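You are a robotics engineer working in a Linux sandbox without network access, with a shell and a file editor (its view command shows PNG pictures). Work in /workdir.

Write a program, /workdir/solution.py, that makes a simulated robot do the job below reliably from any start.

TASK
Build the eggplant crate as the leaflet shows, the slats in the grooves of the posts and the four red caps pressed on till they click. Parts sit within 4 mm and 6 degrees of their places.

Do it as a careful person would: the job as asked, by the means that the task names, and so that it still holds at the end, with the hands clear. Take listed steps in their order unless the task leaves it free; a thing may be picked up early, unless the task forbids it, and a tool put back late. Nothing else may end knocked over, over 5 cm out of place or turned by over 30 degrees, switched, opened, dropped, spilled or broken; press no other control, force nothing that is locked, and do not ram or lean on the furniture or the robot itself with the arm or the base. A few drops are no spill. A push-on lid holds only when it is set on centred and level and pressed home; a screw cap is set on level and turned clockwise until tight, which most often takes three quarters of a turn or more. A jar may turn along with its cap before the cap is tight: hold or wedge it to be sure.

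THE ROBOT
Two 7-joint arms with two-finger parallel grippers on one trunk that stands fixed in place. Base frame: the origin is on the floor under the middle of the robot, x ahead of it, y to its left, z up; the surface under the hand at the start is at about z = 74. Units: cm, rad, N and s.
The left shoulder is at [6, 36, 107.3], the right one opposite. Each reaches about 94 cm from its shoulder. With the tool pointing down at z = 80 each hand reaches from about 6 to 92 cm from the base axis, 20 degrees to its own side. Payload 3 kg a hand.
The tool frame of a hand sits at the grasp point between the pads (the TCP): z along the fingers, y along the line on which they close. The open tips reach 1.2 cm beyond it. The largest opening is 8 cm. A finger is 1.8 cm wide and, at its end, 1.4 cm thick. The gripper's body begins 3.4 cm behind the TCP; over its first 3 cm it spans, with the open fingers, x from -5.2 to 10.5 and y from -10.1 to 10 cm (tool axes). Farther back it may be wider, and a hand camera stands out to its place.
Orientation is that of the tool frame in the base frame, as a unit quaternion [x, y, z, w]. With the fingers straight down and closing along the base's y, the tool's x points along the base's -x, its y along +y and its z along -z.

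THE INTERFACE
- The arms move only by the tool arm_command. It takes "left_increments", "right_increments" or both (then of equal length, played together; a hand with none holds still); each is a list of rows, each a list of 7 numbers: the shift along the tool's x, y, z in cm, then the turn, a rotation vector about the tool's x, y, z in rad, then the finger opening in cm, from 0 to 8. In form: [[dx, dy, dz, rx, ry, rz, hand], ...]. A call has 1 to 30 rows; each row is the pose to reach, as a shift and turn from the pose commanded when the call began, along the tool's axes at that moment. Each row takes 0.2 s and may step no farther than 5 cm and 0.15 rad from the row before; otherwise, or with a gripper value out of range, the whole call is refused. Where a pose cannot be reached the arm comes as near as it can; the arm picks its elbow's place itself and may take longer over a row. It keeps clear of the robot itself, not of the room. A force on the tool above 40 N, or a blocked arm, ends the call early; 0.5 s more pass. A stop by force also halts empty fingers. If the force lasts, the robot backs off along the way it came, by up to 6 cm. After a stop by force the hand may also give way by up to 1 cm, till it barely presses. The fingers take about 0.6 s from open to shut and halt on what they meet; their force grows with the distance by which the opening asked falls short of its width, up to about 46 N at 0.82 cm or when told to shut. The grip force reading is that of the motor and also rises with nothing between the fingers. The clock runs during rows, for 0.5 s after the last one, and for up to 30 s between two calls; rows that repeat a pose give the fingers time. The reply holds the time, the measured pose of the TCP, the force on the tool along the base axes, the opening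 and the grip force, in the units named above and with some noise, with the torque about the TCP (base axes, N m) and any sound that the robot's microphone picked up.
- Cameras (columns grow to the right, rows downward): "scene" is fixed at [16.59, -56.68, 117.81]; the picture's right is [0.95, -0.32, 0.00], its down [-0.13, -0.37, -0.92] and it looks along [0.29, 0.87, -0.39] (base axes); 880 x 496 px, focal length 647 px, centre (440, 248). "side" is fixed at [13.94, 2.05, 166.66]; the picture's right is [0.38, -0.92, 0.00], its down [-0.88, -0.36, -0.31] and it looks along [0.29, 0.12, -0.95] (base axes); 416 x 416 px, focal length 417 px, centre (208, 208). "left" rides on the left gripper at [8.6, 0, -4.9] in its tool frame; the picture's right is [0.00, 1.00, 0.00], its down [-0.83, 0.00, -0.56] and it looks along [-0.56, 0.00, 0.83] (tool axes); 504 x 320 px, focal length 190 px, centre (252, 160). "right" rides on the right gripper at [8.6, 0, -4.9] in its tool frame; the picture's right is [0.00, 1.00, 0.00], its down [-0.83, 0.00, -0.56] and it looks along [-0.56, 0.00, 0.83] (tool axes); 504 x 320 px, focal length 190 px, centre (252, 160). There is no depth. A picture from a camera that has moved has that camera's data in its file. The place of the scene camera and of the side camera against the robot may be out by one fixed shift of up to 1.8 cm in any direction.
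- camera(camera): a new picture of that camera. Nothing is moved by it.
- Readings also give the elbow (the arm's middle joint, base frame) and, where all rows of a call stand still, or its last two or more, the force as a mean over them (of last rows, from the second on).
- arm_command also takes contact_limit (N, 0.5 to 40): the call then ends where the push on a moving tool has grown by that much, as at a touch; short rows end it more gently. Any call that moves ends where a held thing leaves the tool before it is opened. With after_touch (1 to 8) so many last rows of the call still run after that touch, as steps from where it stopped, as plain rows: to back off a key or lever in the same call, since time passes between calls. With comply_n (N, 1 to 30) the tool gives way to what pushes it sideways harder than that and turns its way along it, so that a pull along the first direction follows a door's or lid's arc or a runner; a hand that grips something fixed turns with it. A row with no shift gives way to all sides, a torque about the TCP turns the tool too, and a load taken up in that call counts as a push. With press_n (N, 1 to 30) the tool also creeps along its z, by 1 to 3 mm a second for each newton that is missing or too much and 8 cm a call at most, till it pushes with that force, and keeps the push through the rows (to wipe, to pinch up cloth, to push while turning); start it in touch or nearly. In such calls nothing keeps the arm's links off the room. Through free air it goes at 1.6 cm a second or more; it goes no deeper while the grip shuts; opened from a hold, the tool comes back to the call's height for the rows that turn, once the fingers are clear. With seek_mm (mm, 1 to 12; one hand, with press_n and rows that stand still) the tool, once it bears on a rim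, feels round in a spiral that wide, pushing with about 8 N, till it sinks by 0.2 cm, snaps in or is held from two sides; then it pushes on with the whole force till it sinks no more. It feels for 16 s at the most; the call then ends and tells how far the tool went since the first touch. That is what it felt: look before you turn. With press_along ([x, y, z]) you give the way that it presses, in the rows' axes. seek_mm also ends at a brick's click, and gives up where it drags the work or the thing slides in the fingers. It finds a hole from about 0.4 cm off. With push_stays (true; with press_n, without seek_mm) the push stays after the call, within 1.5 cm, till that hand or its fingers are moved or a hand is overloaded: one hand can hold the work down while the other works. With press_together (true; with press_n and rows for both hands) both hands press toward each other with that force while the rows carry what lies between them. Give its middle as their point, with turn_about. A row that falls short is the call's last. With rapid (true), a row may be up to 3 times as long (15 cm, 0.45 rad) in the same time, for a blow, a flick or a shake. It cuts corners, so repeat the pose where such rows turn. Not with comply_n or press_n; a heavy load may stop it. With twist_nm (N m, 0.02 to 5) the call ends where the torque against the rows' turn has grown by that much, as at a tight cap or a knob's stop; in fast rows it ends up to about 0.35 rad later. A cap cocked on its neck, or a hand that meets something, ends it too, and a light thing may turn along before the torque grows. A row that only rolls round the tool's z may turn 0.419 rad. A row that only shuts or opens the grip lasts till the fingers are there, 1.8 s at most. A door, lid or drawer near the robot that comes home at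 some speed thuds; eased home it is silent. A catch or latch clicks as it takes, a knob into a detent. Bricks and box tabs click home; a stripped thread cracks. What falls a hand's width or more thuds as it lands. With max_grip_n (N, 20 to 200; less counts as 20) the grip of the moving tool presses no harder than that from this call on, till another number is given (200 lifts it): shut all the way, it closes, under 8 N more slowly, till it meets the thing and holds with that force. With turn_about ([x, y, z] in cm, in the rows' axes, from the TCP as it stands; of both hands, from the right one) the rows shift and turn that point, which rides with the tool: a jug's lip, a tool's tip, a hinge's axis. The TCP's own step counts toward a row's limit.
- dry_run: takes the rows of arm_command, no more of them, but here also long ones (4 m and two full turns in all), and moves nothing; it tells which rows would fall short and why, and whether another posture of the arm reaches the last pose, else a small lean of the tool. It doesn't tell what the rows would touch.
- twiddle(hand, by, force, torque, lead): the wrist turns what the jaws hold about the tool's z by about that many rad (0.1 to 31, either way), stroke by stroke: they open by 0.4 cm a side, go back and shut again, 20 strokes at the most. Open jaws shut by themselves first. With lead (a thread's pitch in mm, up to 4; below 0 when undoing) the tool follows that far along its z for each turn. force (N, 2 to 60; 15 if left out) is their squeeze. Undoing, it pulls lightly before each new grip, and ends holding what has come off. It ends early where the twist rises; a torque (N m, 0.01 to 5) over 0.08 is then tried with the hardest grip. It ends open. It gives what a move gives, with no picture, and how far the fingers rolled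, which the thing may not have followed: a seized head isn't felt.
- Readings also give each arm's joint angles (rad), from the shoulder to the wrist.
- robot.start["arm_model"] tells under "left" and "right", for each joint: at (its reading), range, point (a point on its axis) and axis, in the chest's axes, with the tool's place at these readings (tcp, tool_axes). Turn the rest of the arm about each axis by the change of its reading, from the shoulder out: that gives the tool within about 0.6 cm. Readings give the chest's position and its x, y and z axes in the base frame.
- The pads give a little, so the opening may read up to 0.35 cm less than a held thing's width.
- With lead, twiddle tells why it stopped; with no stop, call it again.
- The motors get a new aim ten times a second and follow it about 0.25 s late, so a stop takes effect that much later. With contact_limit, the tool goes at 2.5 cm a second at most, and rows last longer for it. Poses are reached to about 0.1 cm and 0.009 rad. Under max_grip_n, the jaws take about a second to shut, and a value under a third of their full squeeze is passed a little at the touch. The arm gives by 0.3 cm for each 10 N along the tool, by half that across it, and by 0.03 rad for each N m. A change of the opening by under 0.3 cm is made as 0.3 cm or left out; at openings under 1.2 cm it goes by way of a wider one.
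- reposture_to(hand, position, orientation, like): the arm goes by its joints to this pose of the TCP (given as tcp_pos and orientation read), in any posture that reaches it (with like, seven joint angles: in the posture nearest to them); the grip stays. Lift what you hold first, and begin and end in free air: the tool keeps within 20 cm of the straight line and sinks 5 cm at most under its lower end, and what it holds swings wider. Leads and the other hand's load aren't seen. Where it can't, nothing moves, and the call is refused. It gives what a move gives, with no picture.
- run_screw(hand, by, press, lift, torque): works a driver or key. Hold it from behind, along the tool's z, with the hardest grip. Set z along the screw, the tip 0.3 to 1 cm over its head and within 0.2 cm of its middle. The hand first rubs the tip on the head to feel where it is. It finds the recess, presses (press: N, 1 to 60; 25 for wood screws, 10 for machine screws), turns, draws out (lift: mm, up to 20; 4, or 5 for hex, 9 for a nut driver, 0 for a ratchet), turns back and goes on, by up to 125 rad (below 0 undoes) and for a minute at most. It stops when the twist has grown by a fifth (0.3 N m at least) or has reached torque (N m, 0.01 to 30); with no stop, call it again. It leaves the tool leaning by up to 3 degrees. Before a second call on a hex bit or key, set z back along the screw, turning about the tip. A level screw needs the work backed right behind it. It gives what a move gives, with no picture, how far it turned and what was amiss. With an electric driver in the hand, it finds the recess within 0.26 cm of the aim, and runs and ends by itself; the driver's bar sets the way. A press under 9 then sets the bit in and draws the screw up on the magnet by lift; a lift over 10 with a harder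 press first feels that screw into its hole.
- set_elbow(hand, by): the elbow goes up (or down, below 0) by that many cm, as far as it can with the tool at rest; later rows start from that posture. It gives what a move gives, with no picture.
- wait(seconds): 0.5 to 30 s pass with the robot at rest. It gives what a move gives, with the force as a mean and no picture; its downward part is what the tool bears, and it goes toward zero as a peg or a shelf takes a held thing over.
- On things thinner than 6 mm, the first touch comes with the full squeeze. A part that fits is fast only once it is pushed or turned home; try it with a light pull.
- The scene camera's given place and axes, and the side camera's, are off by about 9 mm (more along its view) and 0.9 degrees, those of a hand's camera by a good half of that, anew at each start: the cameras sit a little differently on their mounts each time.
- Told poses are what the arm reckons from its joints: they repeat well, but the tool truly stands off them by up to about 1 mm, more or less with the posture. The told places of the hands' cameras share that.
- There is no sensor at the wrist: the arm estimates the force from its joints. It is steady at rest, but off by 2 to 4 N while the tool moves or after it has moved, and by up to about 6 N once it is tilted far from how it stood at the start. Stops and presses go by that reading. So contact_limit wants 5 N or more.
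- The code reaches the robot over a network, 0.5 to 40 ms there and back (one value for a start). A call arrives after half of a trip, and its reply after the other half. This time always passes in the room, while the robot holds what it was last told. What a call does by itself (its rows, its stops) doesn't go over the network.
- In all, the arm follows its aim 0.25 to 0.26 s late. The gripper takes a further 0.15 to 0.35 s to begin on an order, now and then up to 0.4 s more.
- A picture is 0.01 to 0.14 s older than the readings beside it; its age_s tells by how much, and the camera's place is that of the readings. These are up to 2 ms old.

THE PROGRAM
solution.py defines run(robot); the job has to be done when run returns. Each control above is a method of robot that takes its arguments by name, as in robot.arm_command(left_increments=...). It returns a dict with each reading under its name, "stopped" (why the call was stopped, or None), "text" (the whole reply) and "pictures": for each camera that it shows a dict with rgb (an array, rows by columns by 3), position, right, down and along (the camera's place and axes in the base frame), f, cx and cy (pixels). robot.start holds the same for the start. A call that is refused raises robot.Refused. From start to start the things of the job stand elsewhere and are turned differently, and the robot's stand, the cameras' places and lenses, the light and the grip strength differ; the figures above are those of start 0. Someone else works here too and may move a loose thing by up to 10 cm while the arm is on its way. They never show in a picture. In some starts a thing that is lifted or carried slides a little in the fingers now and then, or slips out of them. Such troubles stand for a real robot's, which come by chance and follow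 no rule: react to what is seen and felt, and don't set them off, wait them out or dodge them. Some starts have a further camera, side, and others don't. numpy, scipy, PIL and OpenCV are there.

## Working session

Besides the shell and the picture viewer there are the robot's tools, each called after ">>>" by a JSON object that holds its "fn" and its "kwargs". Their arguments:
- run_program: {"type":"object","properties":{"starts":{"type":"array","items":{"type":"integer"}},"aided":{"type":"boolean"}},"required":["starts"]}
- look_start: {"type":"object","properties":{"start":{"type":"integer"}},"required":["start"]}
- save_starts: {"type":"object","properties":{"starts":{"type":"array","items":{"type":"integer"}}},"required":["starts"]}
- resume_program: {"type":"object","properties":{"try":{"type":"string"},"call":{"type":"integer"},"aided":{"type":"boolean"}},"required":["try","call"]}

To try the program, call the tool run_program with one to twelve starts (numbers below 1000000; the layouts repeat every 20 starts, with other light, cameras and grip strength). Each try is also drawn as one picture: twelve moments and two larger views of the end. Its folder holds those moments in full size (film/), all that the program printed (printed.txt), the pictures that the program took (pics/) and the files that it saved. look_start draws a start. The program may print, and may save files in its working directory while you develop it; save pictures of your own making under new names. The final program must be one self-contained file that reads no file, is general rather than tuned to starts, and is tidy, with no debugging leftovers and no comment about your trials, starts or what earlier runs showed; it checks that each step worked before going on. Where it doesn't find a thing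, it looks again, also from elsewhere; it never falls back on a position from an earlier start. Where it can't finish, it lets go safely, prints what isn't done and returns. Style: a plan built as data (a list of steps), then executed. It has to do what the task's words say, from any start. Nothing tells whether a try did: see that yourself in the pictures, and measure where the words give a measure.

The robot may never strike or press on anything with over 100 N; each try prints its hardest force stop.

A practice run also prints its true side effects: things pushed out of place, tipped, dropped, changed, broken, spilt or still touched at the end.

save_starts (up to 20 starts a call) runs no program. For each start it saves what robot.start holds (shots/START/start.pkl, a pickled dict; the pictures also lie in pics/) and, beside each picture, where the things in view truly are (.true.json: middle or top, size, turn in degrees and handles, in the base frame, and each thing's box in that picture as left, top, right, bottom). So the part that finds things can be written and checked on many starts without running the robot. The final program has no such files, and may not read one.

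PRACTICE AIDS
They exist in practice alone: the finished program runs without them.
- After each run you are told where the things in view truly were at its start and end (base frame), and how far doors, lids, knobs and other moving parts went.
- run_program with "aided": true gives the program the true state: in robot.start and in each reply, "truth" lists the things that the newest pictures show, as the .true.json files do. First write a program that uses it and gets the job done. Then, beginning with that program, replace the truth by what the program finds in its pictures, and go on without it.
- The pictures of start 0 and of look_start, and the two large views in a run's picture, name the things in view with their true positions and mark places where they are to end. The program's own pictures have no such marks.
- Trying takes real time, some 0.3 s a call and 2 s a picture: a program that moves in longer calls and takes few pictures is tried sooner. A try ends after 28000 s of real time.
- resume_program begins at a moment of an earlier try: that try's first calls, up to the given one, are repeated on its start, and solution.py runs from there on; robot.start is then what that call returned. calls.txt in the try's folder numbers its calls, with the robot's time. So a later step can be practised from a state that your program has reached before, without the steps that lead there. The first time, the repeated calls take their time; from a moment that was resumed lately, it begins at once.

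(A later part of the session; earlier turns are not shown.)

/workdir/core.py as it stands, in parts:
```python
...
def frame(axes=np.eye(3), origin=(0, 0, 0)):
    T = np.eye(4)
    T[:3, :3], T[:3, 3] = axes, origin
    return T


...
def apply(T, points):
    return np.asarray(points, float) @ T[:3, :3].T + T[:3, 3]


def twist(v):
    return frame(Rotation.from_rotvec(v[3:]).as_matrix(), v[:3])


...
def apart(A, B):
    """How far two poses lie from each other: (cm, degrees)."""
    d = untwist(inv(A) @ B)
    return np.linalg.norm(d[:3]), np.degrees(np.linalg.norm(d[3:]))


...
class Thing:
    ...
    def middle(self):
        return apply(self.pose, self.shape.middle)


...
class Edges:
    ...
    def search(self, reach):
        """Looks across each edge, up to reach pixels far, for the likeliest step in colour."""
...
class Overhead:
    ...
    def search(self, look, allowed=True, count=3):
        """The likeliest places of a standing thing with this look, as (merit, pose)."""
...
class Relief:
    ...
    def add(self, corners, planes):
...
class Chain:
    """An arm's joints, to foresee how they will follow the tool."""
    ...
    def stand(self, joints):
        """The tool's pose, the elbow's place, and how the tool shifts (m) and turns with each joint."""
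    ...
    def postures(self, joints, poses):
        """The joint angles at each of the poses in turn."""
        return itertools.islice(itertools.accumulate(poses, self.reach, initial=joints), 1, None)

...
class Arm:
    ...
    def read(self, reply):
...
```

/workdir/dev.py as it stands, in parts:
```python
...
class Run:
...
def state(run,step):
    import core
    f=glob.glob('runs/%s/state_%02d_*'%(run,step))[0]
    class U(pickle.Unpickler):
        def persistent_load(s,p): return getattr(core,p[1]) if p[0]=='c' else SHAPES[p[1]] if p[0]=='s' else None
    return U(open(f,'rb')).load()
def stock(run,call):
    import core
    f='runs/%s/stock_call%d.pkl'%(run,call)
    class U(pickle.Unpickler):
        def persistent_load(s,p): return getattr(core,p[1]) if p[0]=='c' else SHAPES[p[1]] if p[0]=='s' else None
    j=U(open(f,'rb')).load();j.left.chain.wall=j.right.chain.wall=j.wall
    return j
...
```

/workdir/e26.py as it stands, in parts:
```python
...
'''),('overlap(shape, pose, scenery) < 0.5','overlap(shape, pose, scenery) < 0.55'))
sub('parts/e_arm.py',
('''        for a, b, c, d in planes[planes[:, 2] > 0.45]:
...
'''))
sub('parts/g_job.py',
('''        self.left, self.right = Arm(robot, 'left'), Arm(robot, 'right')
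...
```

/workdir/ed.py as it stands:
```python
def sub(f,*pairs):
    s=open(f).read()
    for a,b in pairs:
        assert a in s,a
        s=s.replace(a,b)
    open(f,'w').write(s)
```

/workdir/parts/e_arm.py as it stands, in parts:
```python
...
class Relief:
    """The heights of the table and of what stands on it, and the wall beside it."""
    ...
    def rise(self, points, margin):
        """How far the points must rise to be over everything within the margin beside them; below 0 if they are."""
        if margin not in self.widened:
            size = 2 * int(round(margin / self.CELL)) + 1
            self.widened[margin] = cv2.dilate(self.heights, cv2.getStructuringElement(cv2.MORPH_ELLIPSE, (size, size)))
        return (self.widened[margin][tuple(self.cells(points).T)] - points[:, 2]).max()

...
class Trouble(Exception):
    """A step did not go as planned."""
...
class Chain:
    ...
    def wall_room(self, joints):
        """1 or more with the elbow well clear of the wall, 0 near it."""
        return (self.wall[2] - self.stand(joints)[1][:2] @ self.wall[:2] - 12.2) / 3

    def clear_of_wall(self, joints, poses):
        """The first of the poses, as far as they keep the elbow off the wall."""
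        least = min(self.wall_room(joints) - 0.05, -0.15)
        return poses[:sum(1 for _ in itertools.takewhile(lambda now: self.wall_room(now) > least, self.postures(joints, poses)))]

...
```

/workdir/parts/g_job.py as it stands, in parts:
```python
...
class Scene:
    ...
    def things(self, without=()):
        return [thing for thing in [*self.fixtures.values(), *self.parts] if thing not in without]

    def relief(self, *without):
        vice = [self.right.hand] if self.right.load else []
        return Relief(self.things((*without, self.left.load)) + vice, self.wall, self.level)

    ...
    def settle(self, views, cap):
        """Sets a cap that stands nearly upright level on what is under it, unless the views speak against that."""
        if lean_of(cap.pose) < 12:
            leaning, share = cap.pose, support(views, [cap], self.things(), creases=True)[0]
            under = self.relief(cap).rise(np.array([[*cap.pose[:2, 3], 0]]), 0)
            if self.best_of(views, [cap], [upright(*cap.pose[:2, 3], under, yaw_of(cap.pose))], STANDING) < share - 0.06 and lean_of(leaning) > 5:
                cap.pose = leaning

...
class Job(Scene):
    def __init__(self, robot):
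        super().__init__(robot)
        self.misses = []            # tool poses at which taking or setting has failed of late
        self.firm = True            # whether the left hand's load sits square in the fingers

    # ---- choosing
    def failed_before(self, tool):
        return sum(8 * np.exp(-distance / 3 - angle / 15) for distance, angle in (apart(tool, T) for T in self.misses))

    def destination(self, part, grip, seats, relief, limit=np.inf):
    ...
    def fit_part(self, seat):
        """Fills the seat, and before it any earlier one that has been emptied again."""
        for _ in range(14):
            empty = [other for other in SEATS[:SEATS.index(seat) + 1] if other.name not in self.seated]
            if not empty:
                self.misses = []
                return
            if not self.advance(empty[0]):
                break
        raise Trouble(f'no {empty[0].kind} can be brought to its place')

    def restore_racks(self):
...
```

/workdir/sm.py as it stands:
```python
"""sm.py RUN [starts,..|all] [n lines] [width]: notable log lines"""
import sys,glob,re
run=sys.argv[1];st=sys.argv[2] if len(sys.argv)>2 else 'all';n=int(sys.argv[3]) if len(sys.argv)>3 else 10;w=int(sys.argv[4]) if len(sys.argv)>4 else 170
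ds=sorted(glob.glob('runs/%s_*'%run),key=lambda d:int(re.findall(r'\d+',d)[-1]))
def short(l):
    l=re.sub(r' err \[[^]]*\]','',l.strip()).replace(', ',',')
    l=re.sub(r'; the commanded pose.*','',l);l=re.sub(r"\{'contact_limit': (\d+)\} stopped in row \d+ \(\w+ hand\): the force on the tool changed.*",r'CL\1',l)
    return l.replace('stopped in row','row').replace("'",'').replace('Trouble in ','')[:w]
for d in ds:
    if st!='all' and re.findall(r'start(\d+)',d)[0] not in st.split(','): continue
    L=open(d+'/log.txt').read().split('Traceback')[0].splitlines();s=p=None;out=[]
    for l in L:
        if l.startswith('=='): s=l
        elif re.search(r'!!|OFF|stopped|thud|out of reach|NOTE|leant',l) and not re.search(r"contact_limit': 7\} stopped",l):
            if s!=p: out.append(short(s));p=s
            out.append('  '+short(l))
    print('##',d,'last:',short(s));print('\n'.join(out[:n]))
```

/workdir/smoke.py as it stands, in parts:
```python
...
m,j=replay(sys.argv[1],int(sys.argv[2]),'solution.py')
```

```bash
cd /workdir && cat runs/023_*/printed.txt | tail -5 | cut -c1-200; ls runs/023_*/ | head -20; cat > t64.py <<'EOF'
from dev import *
import sys
R=Run('027_start107');j=stock('027_start107',408);ch=j.left.chain;print(j.wall)
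def pose(r): return frame(Rotation.from_quat(r['left_orientation']).as_matrix(),r['left_tcp_pos'])
last=None
for k in range(380,396):
    n,kw,r=R.tape[k-1]
    if n=='arm_command' and 'left_increments' in kw and last:
        T=pose(last);q=np.array(last['left_joint angles'])
        rows=[T@twist(np.array(x[:6])) for x in kw['left_increments']]
        pred=[ch.stand(x)[1] for x in ch.postures(q,rows)]
        print(k,len(rows),'pred',np.round([p[1] for p in pred[::max(1,len(pred)//6)]],1),pred[-1].round(1),'real',r['left_elbow'],np.round(r['left_joint angles'],2),np.round([*ch.postures(q,rows)][-1],2))
    if isinstance(r,dict) and 'left_joint angles' in r: last=r
print(R.tape[389][2]['text'][-700:])
EOF
python t64.py 2>&1 | tail -22
```

```text
   then [0.21, 0.2, 0.09, 1.69, 0.06, 1.5, 0.3]
twist [2.59, -0.32, -2.15, 1.72, -0.21, 1.5, 0.5] -> [2.5, -0.38, -2.05, 1.68, -0.22, 1.52, 0.5] [22.7, 39.2, 135.19] 4.4s ['hardest press of base, trunk or arm so far: 58 N', 'stops so far: 2']
   then [2.5, -0.38, -2.05, 1.69, -0.22, 1.52, 0.5]
back [0.22, 0.2, 0.08, 1.7, 0.06, 1.49, 0.29] -> [0.24, 0.21, 0.06, 1.69, 0.06, 1.5, 0.29] [20.0, 32.09, 136.61] 4.4s ['hardest press of base, trunk or arm so far: 58 N', 'stops so far: 2']
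   then [0.24, 0.21, 0.06, 1.69, 0.06, 1.5, 0.29]
calls.txt
film
film.png
pics
printed.txt
solution.py
381 5 pred [24.6 24.6 24.6 24.6 24.6] [ 24.2  24.6 131.9] real [24.3, 24.61, 131.79] [ 0.7   0.48 -0.39  2.04  0.96  0.74  1.16] [ 0.71  0.48 -0.39  2.04  0.97  0.74  1.15]
382 8 pred [24.9 25.1 25.4 25.7 26.1 26.4 26.4 26.4] [ 21.7  26.4 134.3] real [22.21, 26.1, 133.89] [ 0.73  0.38 -0.42  2.06  0.86  0.79  1.25] [ 0.74  0.36 -0.45  2.05  0.84  0.81  1.27]
387 28 pred [26.1 27.6 30.  32.9 35.7 37.  37.4] [ 13.8  37.1 139. ] real [14.1, 36.92, 138.89] [ 0.53 -0.   -0.63  2.86 -1.03  0.69 -0.18] [ 0.6  -0.02 -0.7   2.85 -1.03  0.7  -0.19]
388 7 pred [36.7 36.5 36.2 36.2 36.2 36.2 36.2] [ 16.3  36.2 138.3] real [16.19, 36.3, 138.3] [ 0.49  0.07 -0.66  2.88 -1.23  0.69 -0.32] [ 0.5   0.08 -0.66  2.88 -1.24  0.69 -0.31]
390 7 pred [37.3 38.3 39.3 40.3 41.2 41.2 41.2] [  6.8  41.2 139.5] real [7.61, 41.5, 139.4] [ 0.56 -0.24 -0.74  2.93 -1.18  0.95 -0.46] [ 0.48 -0.26 -0.65  2.94 -1.16  0.95 -0.49]
391 3 pred [41.5 41.5 41.5] [  7.7  41.5 139.4] real [7.61, 41.5, 139.4] [ 0.56 -0.24 -0.74  2.93 -1.18  0.95 -0.46] [ 0.56 -0.24 -0.74  2.93 -1.18  0.95 -0.46]
395 22 pred [32.1 30.8 30.8 31.1 31.4 31.8 32.  32. ] [ -0.3  32.  139.1] real [-0.52, 32.52, 139.1] [-0.29 -0.47  0.19  2.9   0.09  0.88 -0.19] [-0.32 -0.47  0.22  2.9   0.1   0.88 -0.2 ]
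w: [7.61, 41.5, 139.4]
right_tcp_pos: [42.08, -41.99, 105.85]
right_orientation: [-0.421, 0.903, 0.035, 0.082]
right_ft_force: [1.2, -0.1, 0.9]
right_wrist_torque: [-0.1, 0.03, -0.02]
right_grip_width: 7.99
right_gripper_force: 0.0
right_joint angles: [-0.712, -0.67, 0.456, 2.688, 0.511, 1.059, -1.459]
right_elbow: [-2.1, -24.21, 136.72]
left joints allow a turn about the tool's z of: [3.142, -2.443]
the left forearm leant on something, up to 21 N
chest position: [-0.0, 0.02, 107.31]
chest axes: [[1.0, 0.0, 0.0], [0.0, 1.0, -0.0001], [0.0, 0.0001, 1.0]]
stops so far: 1
stopped in row 6 (left hand): the arm was blocked (forearm on something outside); the commanded pose is now the measured one
```

```bash
cd /workdir && cat > t65.py <<'EOF'
from dev import *
import re
rows=[]
for d in sorted(glob.glob('runs/02*_*'))+sorted(glob.glob('runs/01[5-9]_*')):
    if not os.path.exists(d+'/tape.pkl') or not os.path.exists(d+'/snaps.pkl'): continue
    try:
        start,tape=pickle.load(open(d+'/tape.pkl','rb'));sn=pickle.load(open(d+'/snaps.pkl','rb'))
        wall=np.array(sn[max(sn)]['wall']);ch=Chain(start,'left',wall)
    except Exception as e: continue
    if wall.shape!=(3,): continue
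    for k,(n,kw,r) in enumerate(tape):
        if not isinstance(r,dict) or 'left_joint angles' not in r or n=='camera': continue
        q=np.array(r['left_joint angles']);T=np.eye(4);pts=[]
        for Rm,point in zip(Rotation.from_rotvec(ch.axes*(q-ch.zero)[:,None]).as_matrix(),ch.points):
            pts.append(apply(T,point));T=T@frame(Rm,point-Rm@point)
        g=[wall[2]-p[:2]@wall[:2] for p in pts]
        m=re.search(r'the left (\w+ ?\w*) leant on something, up to (\d+)',r['text'])
        if m or min(g[3:6])<13: rows.append((bool(m),d[5:],k+1,np.round(g[3:],1).tolist(),np.round(q,1).tolist(),m.groups() if m else '',np.round(pts[5],0).tolist()))
for r in rows:
    if r[0]: print(*r[1:])
print()
seen=set()
for key in (0,2):
  for r in sorted([r for r in rows if not r[0]],key=lambda r:r[3][key])[:400]:
    if (r[1],key) not in seen and sum(s[1]==key for s in seen)<8: seen.add((r[1],key));print(key,*r[1:])
EOF
python t65.py 2>&1 | tail -40 | cut -c1-190
```

```text
018_start41 55 [11.2, 17.2, 17.2, 18.9] [0.3, -0.6, -0.3, 2.7, -0.2, 1.0, 0.2] ('forearm', '51') [33.0, 36.0, 125.0]
018_start41 56 [12.4, 17.5, 17.5, 18.9] [0.3, -0.6, -0.2, 2.7, -0.2, 1.0, 0.2] ('forearm', '28') [33.0, 36.0, 125.0]
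018_start41 57 [10.3, 24.3, 24.3, 28.6] [0.5, -0.6, -0.1, 3.0, -0.5, 0.7, 0.1] ('forearm', '87') [25.0, 29.0, 115.0]
018_start41 58 [11.1, 24.6, 24.6, 28.6] [0.4, -0.7, -0.1, 3.0, -0.5, 0.7, 0.0] ('forearm', '66') [24.0, 28.0, 115.0]
018_start41 102 [10.1, 26.0, 26.0, 31.5] [-2.0, 0.3, 2.4, 3.0, -0.1, 0.6, 0.9] ('forearm', '19') [28.0, 27.0, 109.0]
018_start41 103 [11.0, 26.4, 26.4, 31.6] [-2.1, 0.3, 2.5, 3.0, -0.0, 0.6, 0.9] ('forearm', '43') [28.0, 27.0, 109.0]
018_start41 104 [11.0, 26.6, 26.6, 31.7] [-2.2, 0.4, 2.6, 3.0, -0.0, 0.6, 0.9] ('forearm', '68') [28.0, 26.0, 110.0]
018_start41 105 [10.1, 26.5, 26.5, 31.7] [-2.2, 0.4, 2.6, 3.0, -0.0, 0.7, 0.9] ('forearm', '16') [28.0, 27.0, 111.0]
018_start41 107 [11.1, 27.0, 27.0, 31.8] [-2.3, 0.4, 2.7, 3.0, 0.0, 0.7, 0.9] ('forearm', '44') [27.0, 26.0, 111.0]
018_start41 108 [11.1, 27.1, 27.1, 31.9] [-2.4, 0.4, 2.8, 3.0, 0.1, 0.7, 0.8] ('forearm', '30') [27.0, 26.0, 113.0]
018_start41 110 [10.1, 28.0, 28.0, 32.9] [-2.1, 0.4, 2.5, 2.8, -0.2, 0.8, 0.6] ('forearm', '5') [33.0, 25.0, 115.0]
018_start41 113 [11.3, 28.0, 28.0, 32.7] [-2.2, 0.3, 2.6, 2.8, -0.1, 0.8, 0.6] ('forearm', '20') [33.0, 25.0, 115.0]
018_start41 114 [10.1, 27.9, 27.9, 32.7] [-2.2, 0.4, 2.6, 2.7, -0.2, 0.9, 0.6] ('forearm', '30') [33.0, 25.0, 116.0]
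018_start41 116 [12.5, 28.3, 28.3, 32.7] [-2.1, 0.3, 2.4, 2.7, -0.1, 0.8, 0.5] ('forearm', '14') [36.0, 25.0, 115.0]
018_start41 121 [11.3, 25.2, 25.2, 29.7] [-2.2, 0.3, 2.5, 2.8, 0.3, 0.7, 1.3] ('forearm', '32') [34.0, 28.0, 114.0]
018_start41 122 [10.5, 24.9, 24.9, 29.7] [-2.3, 0.4, 2.6, 2.8, 0.2, 0.7, 1.3] ('forearm', '23') [34.0, 28.0, 115.0]
018_start41 124 [11.6, 25.3, 25.3, 29.9] [-2.3, 0.3, 2.6, 2.8, 0.3, 0.7, 1.2] ('forearm', '27') [34.0, 28.0, 115.0]
018_start41 125 [11.5, 25.2, 25.2, 29.8] [-2.4, 0.4, 2.7, 2.8, 0.3, 0.8, 1.2] ('forearm', '25') [34.0, 28.0, 117.0]
018_start41 127 [10.5, 25.3, 25.3, 30.2] [-2.3, 0.4, 2.6, 2.8, 0.2, 0.8, 1.2] ('forearm', '17') [34.0, 28.0, 116.0]
018_start41 128 [11.6, 25.7, 25.7, 30.3] [-2.4, 0.4, 2.7, 2.8, 0.2, 0.8, 1.2] ('forearm', '45') [33.0, 27.0, 117.0]
018_start41 130 [10.5, 25.8, 25.8, 30.7] [-2.3, 0.4, 2.6, 2.8, 0.1, 0.8, 1.1] ('forearm', '10') [34.0, 27.0, 116.0]
018_start41 131 [11.5, 26.3, 26.3, 30.9] [-2.4, 0.4, 2.7, 2.7, 0.1, 0.8, 1.1] ('forearm', '47') [34.0, 27.0, 117.0]
018_start41 133 [10.3, 26.6, 26.6, 31.5] [-2.2, 0.4, 2.6, 2.7, -0.0, 0.8, 0.9] ('forearm', '13') [34.0, 26.0, 116.0]

0 020_start3 582 [11.5, 19.8, 19.8, 23.4] [-2.5, 0.5, 2.4, 2.8, -0.2, 0.9, 0.9]  [33.0, 38.0, 115.0]
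0 022_start66 567 [11.5, 22.9, 22.9, 26.4] [-2.2, 0.3, 2.4, 2.7, -0.1, 0.8, 0.5]  [37.0, 30.0, 115.0]
0 026_start85 701 [11.7, 26.7, 26.7, 30.6] [0.8, -0.6, -0.5, 2.8, -0.6, 0.9, -1.4]  [32.0, 31.0, 119.0]
0 027_start107 391 [11.7, 13.2, 13.2, 11.5] [0.6, -0.2, -0.7, 2.9, -1.2, 0.9, -0.5]  [30.0, 40.0, 107.0]
0 020_start45 400 [11.9, 20.3, 20.3, 23.3] [-2.3, 0.4, 2.2, 2.7, -0.6, 0.8, -0.6]  [36.0, 38.0, 114.0]
0 018_start41 118 [12.5, 28.3, 28.3, 32.7] [-2.1, 0.3, 2.4, 2.7, -0.1, 0.8, 0.5]  [36.0, 25.0, 115.0]
0 020_start46 1071 [12.8, 32.0, 32.0, 38.9] [0.7, -0.5, 0.0, 3.0, -0.7, 0.6, -1.5]  [23.0, 21.0, 114.0]
0 026_start86 220 [12.8, 31.5, 31.5, 38.2] [1.3, -0.3, -0.6, 3.0, -0.4, 0.5, -0.0]  [25.0, 22.0, 108.0]
2 027_start101 629 [14.7, 10.9, 10.9, 12.2] [-0.1, 0.3, -0.1, 2.7, -1.3, 0.5, -0.3]  [37.0, 42.0, 99.0]
2 020_start41 495 [14.5, 11.5, 11.5, 14.4] [-0.1, 0.3, -0.1, 2.7, -1.1, 0.4, -0.4]  [36.0, 42.0, 99.0]
2 018_start50 218 [14.3, 11.5, 11.5, 11.1] [-0.2, 0.3, 0.0, 2.6, -0.2, 0.4, 0.2]  [40.0, 42.0, 100.0]
2 018_start7 386 [17.2, 11.6, 11.6, 10.5] [0.2, 0.3, -0.3, 2.7, -1.0, 0.6, -0.2]  [34.0, 41.0, 97.0]
2 022_start70 344 [14.1, 11.7, 11.7, 11.4] [-0.2, 0.3, 0.1, 2.6, -0.2, 0.5, 0.2]  [40.0, 41.0, 101.0]
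2 022_start67 142 [14.8, 11.8, 11.8, 10.8] [-0.1, 0.3, -0.0, 2.6, -0.1, 0.4, -0.1]  [39.0, 41.0, 100.0]
2 027_start102 411 [17.0, 12.0, 12.0, 13.6] [-0.3, 0.4, -0.0, 2.5, -1.5, 0.5, -0.5]  [41.0, 46.0, 98.0]
2 017_start7 132 [15.4, 12.0, 12.0, 11.0] [-0.0, 0.1, -0.1, 2.7, -0.0, 0.5, -0.1]  [39.0, 41.0, 105.0]
```

```bash
cd /workdir && python t65.py 2>&1 | grep forearm | grep -v 018_start41 | cut -c1-150 | head -30; grep -h "leant" runs/02[4-7]_*/log.txt | cut -c1-100 | head; grep -h "hardest" runs/027_*/printed.txt runs/027_*/calls.txt 2>/dev/null | head -3; python - <<'EOF'
import pickle,re
s,t=pickle.load(open('/workdir/runs/027_start107/tape.pkl','rb'))
print([l for l in t[-1][2]['text'].split('\n') if 'hardest' in l or 'stops' in l])
EOF
```

```text
020_start3 573 [11.1, 19.6, 19.6, 23.3] [-2.4, 0.5, 2.3, 2.8, -0.2, 0.8, 0.9] ('forearm', '31') [33.0, 38.0, 113.0]
020_start3 574 [12.1, 19.8, 19.8, 23.2] [-2.4, 0.5, 2.4, 2.8, -0.1, 0.8, 0.9] ('forearm', '42') [33.0, 38.0, 114.0]
020_start3 578 [12.2, 20.0, 20.0, 23.4] [-2.5, 0.5, 2.4, 2.8, -0.2, 0.8, 0.9] ('forearm', '27') [32.0, 38.0, 114.0]
020_start3 579 [11.1, 19.7, 19.7, 23.4] [-2.4, 0.5, 2.4, 2.8, -0.2, 0.9, 0.9] ('forearm', '24') [33.0, 38.0, 115.0]
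020_start3 580 [11.1, 19.7, 19.7, 23.4] [-2.4, 0.5, 2.4, 2.8, -0.2, 0.9, 0.9] ('forearm', '7') [33.0, 38.0, 115.0]
020_start3 581 [12.7, 20.2, 20.2, 23.4] [-2.5, 0.5, 2.5, 2.8, -0.1, 0.9, 0.9] ('forearm', '7') [32.0, 38.0, 115.0]
020_start3 583 [11.1, 19.7, 19.7, 23.4] [-2.4, 0.5, 2.4, 2.8, -0.2, 0.9, 0.9] ('forearm', '11') [33.0, 38.0, 115.0]
020_start41 376 [10.5, 31.1, 31.1, 37.9] [1.6, -0.3, -1.1, 2.7, -0.5, 0.7, -0.8] ('forearm', '43') [34.0, 22.0, 113.0]
020_start41 377 [9.7, 31.1, 31.1, 38.0] [1.5, -0.4, -1.0, 2.7, -0.6, 0.7, -0.8] ('forearm', '17') [34.0, 22.0, 114.0]
020_start41 379 [41.4, 58.1, 58.1, 64.7] [1.5, 0.6, -0.5, 2.1, 0.3, 0.3, -2.4] ('forearm', '5') [32.0, -5.0, 99.0]
020_start45 386 [12.2, 21.0, 21.0, 25.3] [-1.7, 0.3, 1.7, 2.7, -0.5, 0.5, -1.1] ('forearm', '41') [37.0, 37.0, 108.0]
020_start45 387 [11.1, 20.7, 20.7, 25.3] [-1.8, 0.4, 1.8, 2.7, -0.5, 0.5, -1.1] ('forearm', '32') [37.0, 37.0, 109.0]
020_start45 389 [12.2, 21.3, 21.3, 25.6] [-1.9, 0.3, 1.9, 2.7, -0.4, 0.5, -1.1] ('forearm', '40') [37.0, 37.0, 110.0]
020_start45 390 [11.1, 21.2, 21.2, 25.7] [-1.9, 0.4, 1.9, 2.7, -0.5, 0.6, -1.1] ('forearm', '16') [37.0, 37.0, 111.0]
020_start45 392 [14.9, 23.8, 23.8, 26.5] [-2.3, 0.3, 2.3, 2.7, -0.3, 0.9, 0.3] ('forearm', '22') [38.0, 34.0, 115.0]
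022_start66 556 [11.2, 18.2, 18.2, 21.0] [-2.1, 0.2, 2.2, 2.7, 0.0, 1.0, 0.5] ('forearm', '22') [39.0, 35.0, 113.0]
022_start66 557 [11.0, 18.2, 18.2, 21.1] [-2.1, 0.2, 2.2, 2.7, -0.0, 1.0, 0.5] ('forearm', '40') [39.0, 35.0, 113.0]
022_start66 558 [12.4, 18.6, 18.6, 21.0] [-2.2, 0.2, 2.3, 2.7, 0.0, 1.0, 0.5] ('forearm', '47') [39.0, 35.0, 113.0]
022_start66 559 [12.2, 18.8, 18.8, 21.4] [-2.3, 0.2, 2.4, 2.7, 0.0, 1.0, 0.5] ('forearm', '55') [39.0, 34.0, 114.0]
022_start66 566 [12.1, 22.0, 22.0, 25.3] [-2.3, 0.3, 2.5, 2.7, 0.0, 0.8, 0.7] ('forearm', '47') [37.0, 31.0, 115.0]
022_start66 568 [10.9, 22.8, 22.8, 26.4] [-2.2, 0.3, 2.4, 2.7, -0.1, 0.9, 0.6] ('forearm', '18') [37.0, 30.0, 116.0]
022_start66 570 [12.9, 25.5, 25.5, 29.0] [-2.1, 0.2, 2.4, 2.6, -0.1, 0.9, 0.4] ('forearm', '8') [38.0, 28.0, 115.0]
027_start107 390 [11.6, 13.2, 13.2, 11.5] [0.6, -0.2, -0.7, 2.9, -1.2, 0.9, -0.5] ('forearm', '21') [30.0, 40.0, 107.0]
  #390 l (32.33 47.87 86.49|-75.2 39.8 -0.0) err [-0.12, -0.17, -0.72] w 4.25 F [-0.6, -0.4, -2.4] e
['stops so far: 1']
```

```bash
cd /workdir && cat smoke.py | head -70; cat build.py; python - <<'EOF'
import sys;sys.path.insert(0,'.')
from dev import *
seen={}
for d in sorted(glob.glob('runs/02[0-7]_*')):
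    f=glob.glob(d+'/state_01_*')
    n=int(re.search(r'start(\d+)',d).group(1))%20 if (re:=__import__('re')) else 0
    if f:
        try: j=state(d[5:],1)
        except Exception as e: continue
        seen[n]=(d[5:],round(j.wall[2]),getattr(j,'edge',0),[p.middle[:2].round().astype(int).tolist() for p in j.parts if p.kind=='cap'],j.fixtures['floor'].pose[:2,3].round().tolist())
for n in sorted(seen): print(n,*seen[n])
EOF
```

```text
from replay import *
m,j=replay(sys.argv[1],int(sys.argv[2]),'solution.py')
import sys,glob
src=''.join(open(f).read() for f in sorted(glob.glob('parts/[a-y]_*.py')))
open('core.py','w').write(src)
for extra in sys.argv[1:]:
    if extra.endswith('.pkl'):
        import zlib,base64,re
        k,c=0,int(re.findall(r'call(\d+)',extra)[0])
        src+='\nRESUME=(%d,%r);CALL0=%d\n'%(k,base64.b64encode(zlib.compress(open(extra,'rb').read())),c)
    elif '=' in extra: src+='\n'+extra+'\n'
    else: src+='\n\n'+open(extra).read()
open('solution.py','w').write(src)
0 027_start100 53 24.75 [[30, 19], [30, 35], [31, 11], [51, 1]] [54.0, 17.0]
1 027_start101 53 24.75 [[29, 20], [34, 33], [35, -13], [36, -5]] [51.0, 14.0]
2 027_start102 58 30.0 [[34, 8], [36, -4], [36, 2], [36, 45]] [56.0, 22.0]
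3 027_start103 58 30.0 [[34, 25], [36, 40], [36, 4], [39, -3]] [58.0, 21.0]
4 027_start104 53 25.0 [[29, 5], [36, 44], [37, 37], [38, -11]] [51.0, 14.0]
5 027_start105 58 29.75 [[31, 14], [33, 23], [38, 49], [44, -9]] [53.0, 20.0]
6 027_start106 53 24.75 [[29, 15], [30, -5], [31, -19], [34, 36]] [53.0, 15.0]
7 027_start107 53 24.75 [[28, 29], [31, 35], [33, -7], [32, 48]] [52.0, 19.0]
8 027_start108 53 45.0 [[51, 7], [52, 37], [55, -1], [77, 48]] [73.0, 14.0]
9 027_start109 63 40.0 [[42, 40], [44, 46], [45, 32], [74, 3]] [69.0, 25.0]
10 027_start110 53 24.75 [[27, 14], [27, 6], [34, 43], [38, -9]] [49.0, 14.0]
11 027_start111 58 44.75 [[49, 14], [50, -5], [50, 34], [52, 40]] [68.0, 20.0]
12 026_start92 53 24.75 [[29, 35], [31, 19], [32, -4], [33, 6]] [51.0, 17.0]
13 026_start93 63 39.75 [[45, 36], [50, 12], [56, 58], [66, 5]] [65.0, 25.0]
14 022_start74 53 39.75 [[42, 24], [43, -7], [44, 33], [49, -4]] [64.0, 16.0]
15 026_start95 63 34.75 [[38, 41], [40, 3], [41, 48], [55, 58]] [62.0, 25.0]
16 022_start76 58 39.75 [[43, -1], [42, 20], [45, 7], [50, 47]] [63.0, 19.0]
17 022_start77 53 34.75 [[38, 10], [39, 31], [39, 43], [40, -3]] [59.0, 15.0]
18 026_start98 58 40.0 [[45, 23], [45, 15], [46, 31], [72, 0]] [66.0, 19.0]
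19 022_start79 53 35.0 [[36, 18], [37, 12], [39, 29], [42, -5]] [60.0, 15.0]
```

```bash
cd /workdir && python - <<'EOF'
from ed import sub
sub('parts/g_job.py',("""            under = self.relief(cap).rise(np.array([[*cap.pose[:2, 3], 0]]), 0)
""","""            under = Relief(self.things([cap]), self.wall).rise(np.array([[*cap.pose[:2, 3], 0]]), 0)
"""),("""        return sum(8 * np.exp(-distance / 3 - angle / 15) for distance, angle in (apart(tool, T) for T in self.misses))
""","""        \"\"\"What speaks against a tool pose at or near which things have failed; after twice it isn't tried again.\"\"\"
        times = sum(np.exp(-distance / 3 - angle / 15) for distance, angle in (apart(tool, T) for T in self.misses))
        return 8 * times if times < 1.5 else np.inf
"""),("""                break
        raise Trouble(f'no {empty[0].kind} can be brought to its place')""","""                break
        self.misses = []
        raise Trouble(f'no {empty[0].kind} can be brought to its place')"""))
sub('parts/e_arm.py',("@ self.wall[:2] - 12.2) / 3","@ self.wall[:2] - 12.6) / 3"),("self.wall_room(joints) - 0.05, -0.15)","self.wall_room(joints) - 0.05, -0.07)"))
EOF
python sm.py 027 110 70 175 2>&1 | sed -n 27,70p | cut -c1-175; python lg.py 027 110 654 680 150 'best (long|short|post|div|floor)' | tail -16
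```

```text
  truth #719 OFF long slat [55.6,14.9,78.0] d[-0.1,0.0,-4.4] tilt 0
  NOTE stock: missing [] astray []
== fit_part (cap,1,1) #797 t 1908
  !! fit_part the cap is not where it was
== take_stock #800 t 1914
  NOTE stock: missing [] astray []
== fit_part (cap,1,1) #823 t 1944
  !! fit_part the cap is not where it was
== take_stock #847 t 1976
  NOTE stock: missing [] astray []
== fit_part (cap,1,1) #1153 t 2247
  !! fit_part the fingers missed the cap
== take_stock #1159 t 2259
  NOTE stock: missing [long slat] astray []
== fit_part (long slat,-1,0) #1198 t 2336
  !! fit_part no long slat can be brought to its place
== take_stock #1198 t 2336
  NOTE stock: missing [] astray [(long slat,[55.8,15.0,78.7],5)]
== fit_part (long slat,-1,0) #1272 t 2492
  NOTE   choose 16.5 rack w0.7   long slat (55.76 15.20 76.52|92.3 -4.8 -0.0) at [56,20,81,-96,0,0] put [53,37,79,-171,-1,5] open 2.9 1.0s
  truth #1283 OFF crate floor [48.8,15.1,75.6] d[-0.6,0.7,-0.0] tilt 0; OFF corner post [43.4,25.1,80.0] d[0.7,1.6,0.1] tilt 0; OFF corner post [41.9,6.1,80.0] d[-2.0,1.5,0.1]
  #1284 l (55.59 19.67 82.27|-95.8 0.2 -0.1) w 0.7 F [-1.0,2.0,-1.5] ey 38 CL8
  !! fit_part the long slat is jammed
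best long rack (47.50 41.52 73.98|-171.3 0.1 0.0) d [0.01 0.01 0.00|-0.0 0.0 -0.0] 0.92
best short rack (55.86 -9.32 73.98|31.9 -0.0 -0.0) d [-0.00 0.01 -0.00|0.0 -0.0 -0.0] 0.88
best post rack (36.92 15.27 74.00|-0.3 -0.1 0.0) d [-0.00 -0.01 -0.00|0.0 0.0 -0.0] 0.93
best long slat (55.71 14.88 75.90|93.4 -0.3 -0.1) d [0.02 -0.02 0.08|-0.2 -0.3 0.1] 0.65
best long slat (43.35 14.11 75.82|93.6 -0.1 -0.1) d [0.02 -0.01 -0.01|-0.1 -0.1 0.1] 0.90
best long slat (55.72 14.88 80.16|93.5 0.3 0.1) d [-0.01 -0.03 -0.06|0.0 0.3 -0.6] 0.87
best long slat (43.29 14.06 80.21|93.8 0.1 0.1) d [-0.02 -0.00 -0.01|0.1 0.1 0.2] 0.92
best short slat (50.10 4.95 75.85|-176.8 0.0 0.4) d [-0.01 0.02 0.03|0.4 0.0 -0.3] 0.91
best short slat (48.90 23.92 75.75|-176.4 -0.1 1.0) d [0.01 0.02 -0.07|1.1 -0.1 -0.2] 0.82
best short slat (48.90 23.98 80.27|-176.3 0.0 -0.0) d [0.01 0.01 0.05|-0.1 0.0 -0.1] 0.86
best short slat (50.13 4.98 80.24|-176.5 -0.1 0.1) d [-0.05 0.02 0.01|0.1 -0.1 -0.3] 0.85
best divider (49.41 14.46 75.82|-176.5 -0.1 -0.4) d [0.04 -0.04 0.00|-0.4 -0.1 0.2] 0.96
best post (42.68 23.55 75.79|-86.0 0.1 -0.1) d [0.01 -0.03 -0.03|-0.1 0.1 0.2] 0.91
best post (43.85 4.54 75.83|3.4 0.1 -0.0) d [-0.04 -0.04 -0.00|-0.0 0.1 -0.2] 0.81
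best post (55.04 24.32 75.82|-176.5 -0.1 -0.0) d [0.07 0.01 0.00|-0.2 0.1 -0.1] 0.76
best post (56.23 5.33 75.82|93.8 0.3 0.2) d [-0.03 0.06 0.00|0.1 0.3 0.5] 0.88
```

```bash
cd /workdir && python sm.py 027 103 90 175 2>&1 | grep -v "take_stock\|stock: missing \[\] astray \[\]\|fit_part (\|not where it was" | cut -c1-200 | tail -22; python sm.py 027 101,102,108,111 20 150 2>&1 | cut -c1-150 | head -60
```

```text
## runs/027_start103 last: == clear_hands #1493 t 2918
  NOTE   choose 2.0 table w3.1   cap (34.48 25.09 74.39|-13.7 -10.1 5.1) at [34,25,76,-13,4,20] put [68,45,76,0,0,30] open 4.4 8.2s
  truth #415 OFF short slat [58.7,11.9,78.0] d[0.1,0.1,-4.4] tilt 0
  !! fit_part the hand has no room to set the cap in
  truth #905 OFF corner cap [41.4,-7.6,74.8] d[2.3,-5.0,0.0] tilt 0
  !! fit_part the left hand has no free way
  !! fit_part the cap does not sit right
  NOTE stock: missing [] astray [(cap,[64.0,31.1,85.6],3)]
  NOTE   choose 1.2 table w3.1   cap (64.04 31.11 84.80|-86.4 -0.3 2.8) at [64,31,86,4,0,0] put [69,45,75,0,0,3] open 4.4 2.6s
  truth #1463 OFF corner post [64.0,31.2,82.4] d[0.0,0.0,2.4] tilt 0; OFF long slat [64.5,21.3,83.6] d[0.1,-0.4,1.1] tilt 8; OFF short slat [57.6,30.9,79.3] d[-0.2,0.1,1.2] tilt
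  #1468 l (69.22 43.47 84.80|1.1 0.8 0.0) w 3.24 F [-1.3,-0.2,6.6] ey 38  row 12 (left hand): the force on the tool passed its limit at 46 N (the readings are from after the sto
  !! fit_part the left hand stopped on its way
== recover #1469 t 2863
  truth #1475 OFF corner post [70.5,37.4,76.4] d[6.5,6.2,-3.6] tilt 74; OFF long slat [64.7,22.4,82.4] d[0.3,0.7,-0.1] tilt 0; OFF short slat [58.0,31.8,78.0] d[0.2,1.0,-0.1] ti
  truth #1485 OFF corner post [69.6,38.4,76.4] d[5.6,7.2,-3.6] tilt 73
  truth #1489 OFF corner post [69.7,38.4,80.3] d[5.7,7.2,0.3] tilt 116
  !! recover the cap does not stay put in the fingers
## runs/027_start101 last: == clear_hands #750 t 1704
== fit_part (long slat,1,0) #149 t 527
  !! fit_part the long slat slipped out of the fingers
== take_stock #156 t 540
  truth #160 OFF long slat [48.9,38.5,77.0] d[-0.1,-0.0,-2.5] tilt 0
  NOTE stock: missing [] astray [(cap,[29.3,19.8,75.1],11)]
== fit_part (long slat,1,0) #207 t 623
  !! fit_part the long slat slipped out of the fingers
== take_stock #219 t 643
  truth #223 OFF long slat [46.5,36.0,77.4] d[-1.9,-5.9,0.4] tilt 4
  NOTE stock: missing [] astray [(cap,[29.3,19.8,75.1],11),(long slat,[46.5,35.9,77.4],176)]
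== fit_part (long slat,1,0) #268 t 737
  NOTE   choose 3.6 (long slat,1,0) w0.7   long slat (46.60 35.97 79.56|178.5 -3.8 -179.2) at [42,36,78,7,-2,20] put [44,19,78,-89,16,0] open 2.0 3.4s
== fit_part (cap,-1,-1) #632 t 1443
  NOTE   choose 2.1 table w3.1   cap (29.47 19.81 74.34|139.4 9.2 -6.9) at [29,20,76,-38,18,11] put [30,-9,76,-30,15,25] open 4.4 2.2s
== take_stock #648 t 1474
  NOTE stock: missing [] astray []
## runs/027_start102 last: == clear_hands #509 t 1430
== slide short rack  #181 t 614
  truth #190 OFF short slat [48.4,5.7,77.0] d[0.5,0.3,0.0] tilt 0
== fit_part (short slat,1,0) #209 t 705
  #232 l (53.24 31.48 79.13|1.4 5.2 -0.1) w 0.7 F [0.66,-0.51,2.37] ey 35 CL9
== slide long rack  #259 t 829
  !! fit_part the long slat slipped out of the fingers
== take_stock #278 t 859
  truth #282 OFF long slat [53.7,46.8,77.0] d[0.4,0.4,-4.2] tilt 0
  NOTE stock: missing [] astray []
## runs/027_start108 last: == clear_hands #483 t 1394
== fit_part (divider,) #318 t 1014
  NOTE   choose 5.8 rack w0.7   divider (77.96 -13.51 74.78|-6.4 0.2 0.4) at [74,-13,82,174,-3,-30] put [69,-13,82,174,-3,-30] open 2.0 2.3s
## runs/027_start111 last: == clear_hands #529 t 1576
== fit_part (post,-1,-1) #42 t 405
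  !! fit_part the post slipped out of the fingers
== take_stock #50 t 420
  truth #54 OFF corner post [63.1,16.1,81.4] d[-2.9,1.9,-6.1] tilt 0
  NOTE stock: missing [] astray [(post,[63.2,16.1,81.3],0)]
== fit_part (post,-1,-1) #85 t 508
  NOTE   choose 0.8 (post,-1,-1) w2.4   post (63.20 16.07 77.24|40.4 -0.0 0.1) at [63,16,84,-50,0,0] put [73,10,83,-8,0,0] open 3.7 0.6s
== slide divider  #308 t 1052
  !! fit_part the short slat slipped out of the fingers
== take_stock #326 t 1090
  truth #330 OFF short slat [67.8,-5.7,77.0] d[-2.4,2.8,0.0] tilt 0
  NOTE stock: missing [] astray [(short slat,[67.9,-5.7,77.0],180)]
== fit_part (short slat,-1,1) #364 t 1162
  NOTE   choose 3.7 (short slat,-1,1) w0.7   short slat (67.85 -5.74 79.17|19.7 -0.0 -179.9) at [65,-7,78,20,0,0] put [64,11,84,-8,0,0] open 2.0 0.7s
```

```bash
cd /workdir && grep -n "does not sit right" runs/027_start103/log.txt | head -2; awk '/does not sit right/{f=NR} {a[NR]=$0} END{for(i=f-16;i<=f;i++) print substr(a[i],1,210)}' runs/027_start103/log.txt | sed 's/err \[[^]]*\]//' ; cat > t66.py <<'EOF'
import glob,re,numpy as np,collections
S=collections.defaultdict(list)
for f in sorted(glob.glob('runs/02[0-7]_*/log.txt')):
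    L=open(f).read().split('\n');i=0
    while i<len(L):
        if L[i].strip().startswith('best post rack') and any(x.strip().startswith('best long rack') for x in L[max(0,i-5):i]) and i>150:
            i+=1;n=0
            while i<len(L) and L[i].strip().startswith('best') and n<17:
                m=re.match(r'\s*best (.*?) \((.*?)\) d \[(.*?)\] (\S+)',L[i]);p=[float(x) for x in m.group(2).replace('|',' ').split()];d=[float(x) for x in m.group(3).replace('|',' ').split()]
                k=m.group(1);z=p[2];cls=None
                if 'slat' in k and abs(z-75.8)<0.25: cls='lower '+k
                elif 'slat' in k and abs(z-80.2)<0.25: cls='upper '+k
                elif k=='divider' and abs(z-75.8)<0.25: cls=k
                elif k=='post' and abs(z-75.8)<0.09: cls=k
                elif k=='cap' and abs(z-84.7)<0.25: cls=k
                if cls and np.linalg.norm(d[:3])<1: S[cls].append((float(m.group(4)),f[5:17],i,max(np.abs(d[3:]))))
                i+=1;n+=1
        i+=1
for k,v in S.items():
    v.sort();print(k,len(v),np.percentile([x[0] for x in v],[1,5,25,50]).round(2),[x[:2] for x in v[:6]],'ang',np.percentile([x[3] for x in v],[95,99,100]).round(1))
EOF
python t66.py 2>&1 | cut -c1-300
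```

```text
1460:!! Trouble in fit_part the cap does not sit right
  #1398 l (34.15 -9.02 78.28|179.8 42.2 -0.6)  w 3.02 F [-0.49, 0.21, 1.83] ey 23  
  #1401 l (63.86 31.37 89.44|-87.5 40.1 -0.2)  w 3.02 F [-2.5, -1.19, 2.0] ey 39  
     fit #1402 floor 16 v1 (58.27 21.35 74.05|93.3 -0.0 -0.1) d [-0.01 -0.01 0.00|0.0 -0.0 0.3] sup 0.81 1202 
     fit #1403 floor 16 v1 (58.27 21.35 74.05|93.3 -0.0 -0.1) d [0.00 0.00 0.00|0.0 0.0 -0.0] sup 0.93 338 lens [0.13 -0.07 0.23|0.2 -0.4 -0.1]
     fit #1403 post 1 v2 (63.92 31.21 75.87|-176.8 0.1 0.1) d [0.00 -0.01 -0.00|0.0 0.0 -0.0] sup 0.65 67 
     best cap (63.83 31.19 87.64|-87.3 -0.0 -0.1) d [0.01 -0.00 -0.05|-0.0 0.0 -0.0] 0.15
     best cap (63.83 31.25 87.31|-87.4 -1.9 -0.1) d [-0.05 -0.00 -0.37|-0.0 -1.9 -0.0] 0.94
     best cap (63.83 31.24 87.28|-87.4 -2.0 -0.1) d [-0.05 0.00 -0.36|-0.0 -1.9 -0.1] 0.92
  #1404 l (63.95 31.23 88.03|-86.7 42.3 0.1)  w 3.02 F [-2.29, -0.42, 1.1] ey 38  
  #1405 l (63.90 31.17 87.00|-86.5 41.7 0.4)  w 3.02 F [-1.66, -1.71, 1.4] ey 38 {'contact_limit': 9} 
  #1406 l (64.04 31.11 86.89|-86.2 42.0 0.6)  w 3.02 F [-6.93, 1.49, 27.09] ey 38 {'press_n': 30, 'press_along': [-0.6666814422290523, -0.006942489245977531, 0.7453104429903423]} heard: 
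  #1407 l (64.00 31.13 86.90|-86.4 42.0 0.2)  w 4.25 F [-1.3, -0.64, 2.41] ey 38  
  #1408 l (63.88 31.20 91.65|-86.4 42.0 0.2)  w 4.25 F [-1.66, -2.03, 1.79] ey 38  
     fit #1409 floor 16 v1 (58.30 21.35 74.05|93.1 -0.0 -0.1) d [-0.00 -0.03 -0.00|0.0 -0.0 -0.2] sup 0.78 1250 
     fit #1410 floor 16 v1 (58.30 21.35 74.05|93.1 -0.0 -0.1) d [0.00 0.00 -0.00|-0.0 0.0 -0.0] sup 0.92 335 lens [0.13 -0.06 0.22|0.2 -0.4 -0.1]
     best cap (64.02 31.24 84.91|-86.6 -0.2 0.0) d [-0.04 0.05 0.15|-0.0 -0.1 0.4] 0.58
!! Trouble in fit_part the cap does not sit right
lower long slat 336 [0.61 0.71 0.81 0.86] [(0.55, '026_start93/'), (0.58, '027_start110'), (0.59, '026_start93/'), (0.61, '027_start110'), (0.62, '022_start66/'), (0.64, '022_start74/')] ang [1.8 2.2 4.3]
upper long slat 242 [0.49 0.75 0.83 0.88] [(0.41, '026_start93/'), (0.43, '026_start93/'), (0.48, '026_start93/'), (0.51, '026_start93/'), (0.52, '026_start93/'), (0.59, '026_start84/')] ang [1.6 2.1 2.5]
lower short slat 277 [0.59 0.67 0.77 0.84] [(0.52, '022_start74/'), (0.56, '027_start103'), (0.58, '027_start103'), (0.59, '027_start103'), (0.63, '022_start76/'), (0.63, '022_start76/')] ang [1.2 1.5 2.6]
upper short slat 179 [0.79 0.82 0.84 0.88] [(0.76, '027_start103'), (0.78, '026_start82/'), (0.79, '022_start66/'), (0.8, '027_start103'), (0.81, '022_start66/'), (0.81, '022_start68/')] ang [2.1 2.5 3.2]
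divider 78 [0.86 0.88 0.9  0.92] [(0.86, '027_start105'), (0.86, '027_start107'), (0.87, '020_start18/'), (0.88, '022_start68/'), (0.88, '027_start107'), (0.89, '027_start103')] ang [0.7 0.8 0.9]
post 772 [0.67 0.75 0.81 0.86] [(0.0, '020_start3/l'), (0.45, '020_start3/l'), (0.6, '027_start107'), (0.61, '020_start3/l'), (0.61, '027_start107'), (0.67, '022_start74/')] ang [1.2 1.9 3.3]
cap 167 [0.55 0.78 0.84 0.87] [(0.15, '022_start66/'), (0.26, '026_start84/'), (0.7, '027_start103'), (0.72, '026_start82/'), (0.73, '027_start103'), (0.74, '027_start103')] ang [1.6 1.9 2. ]
```

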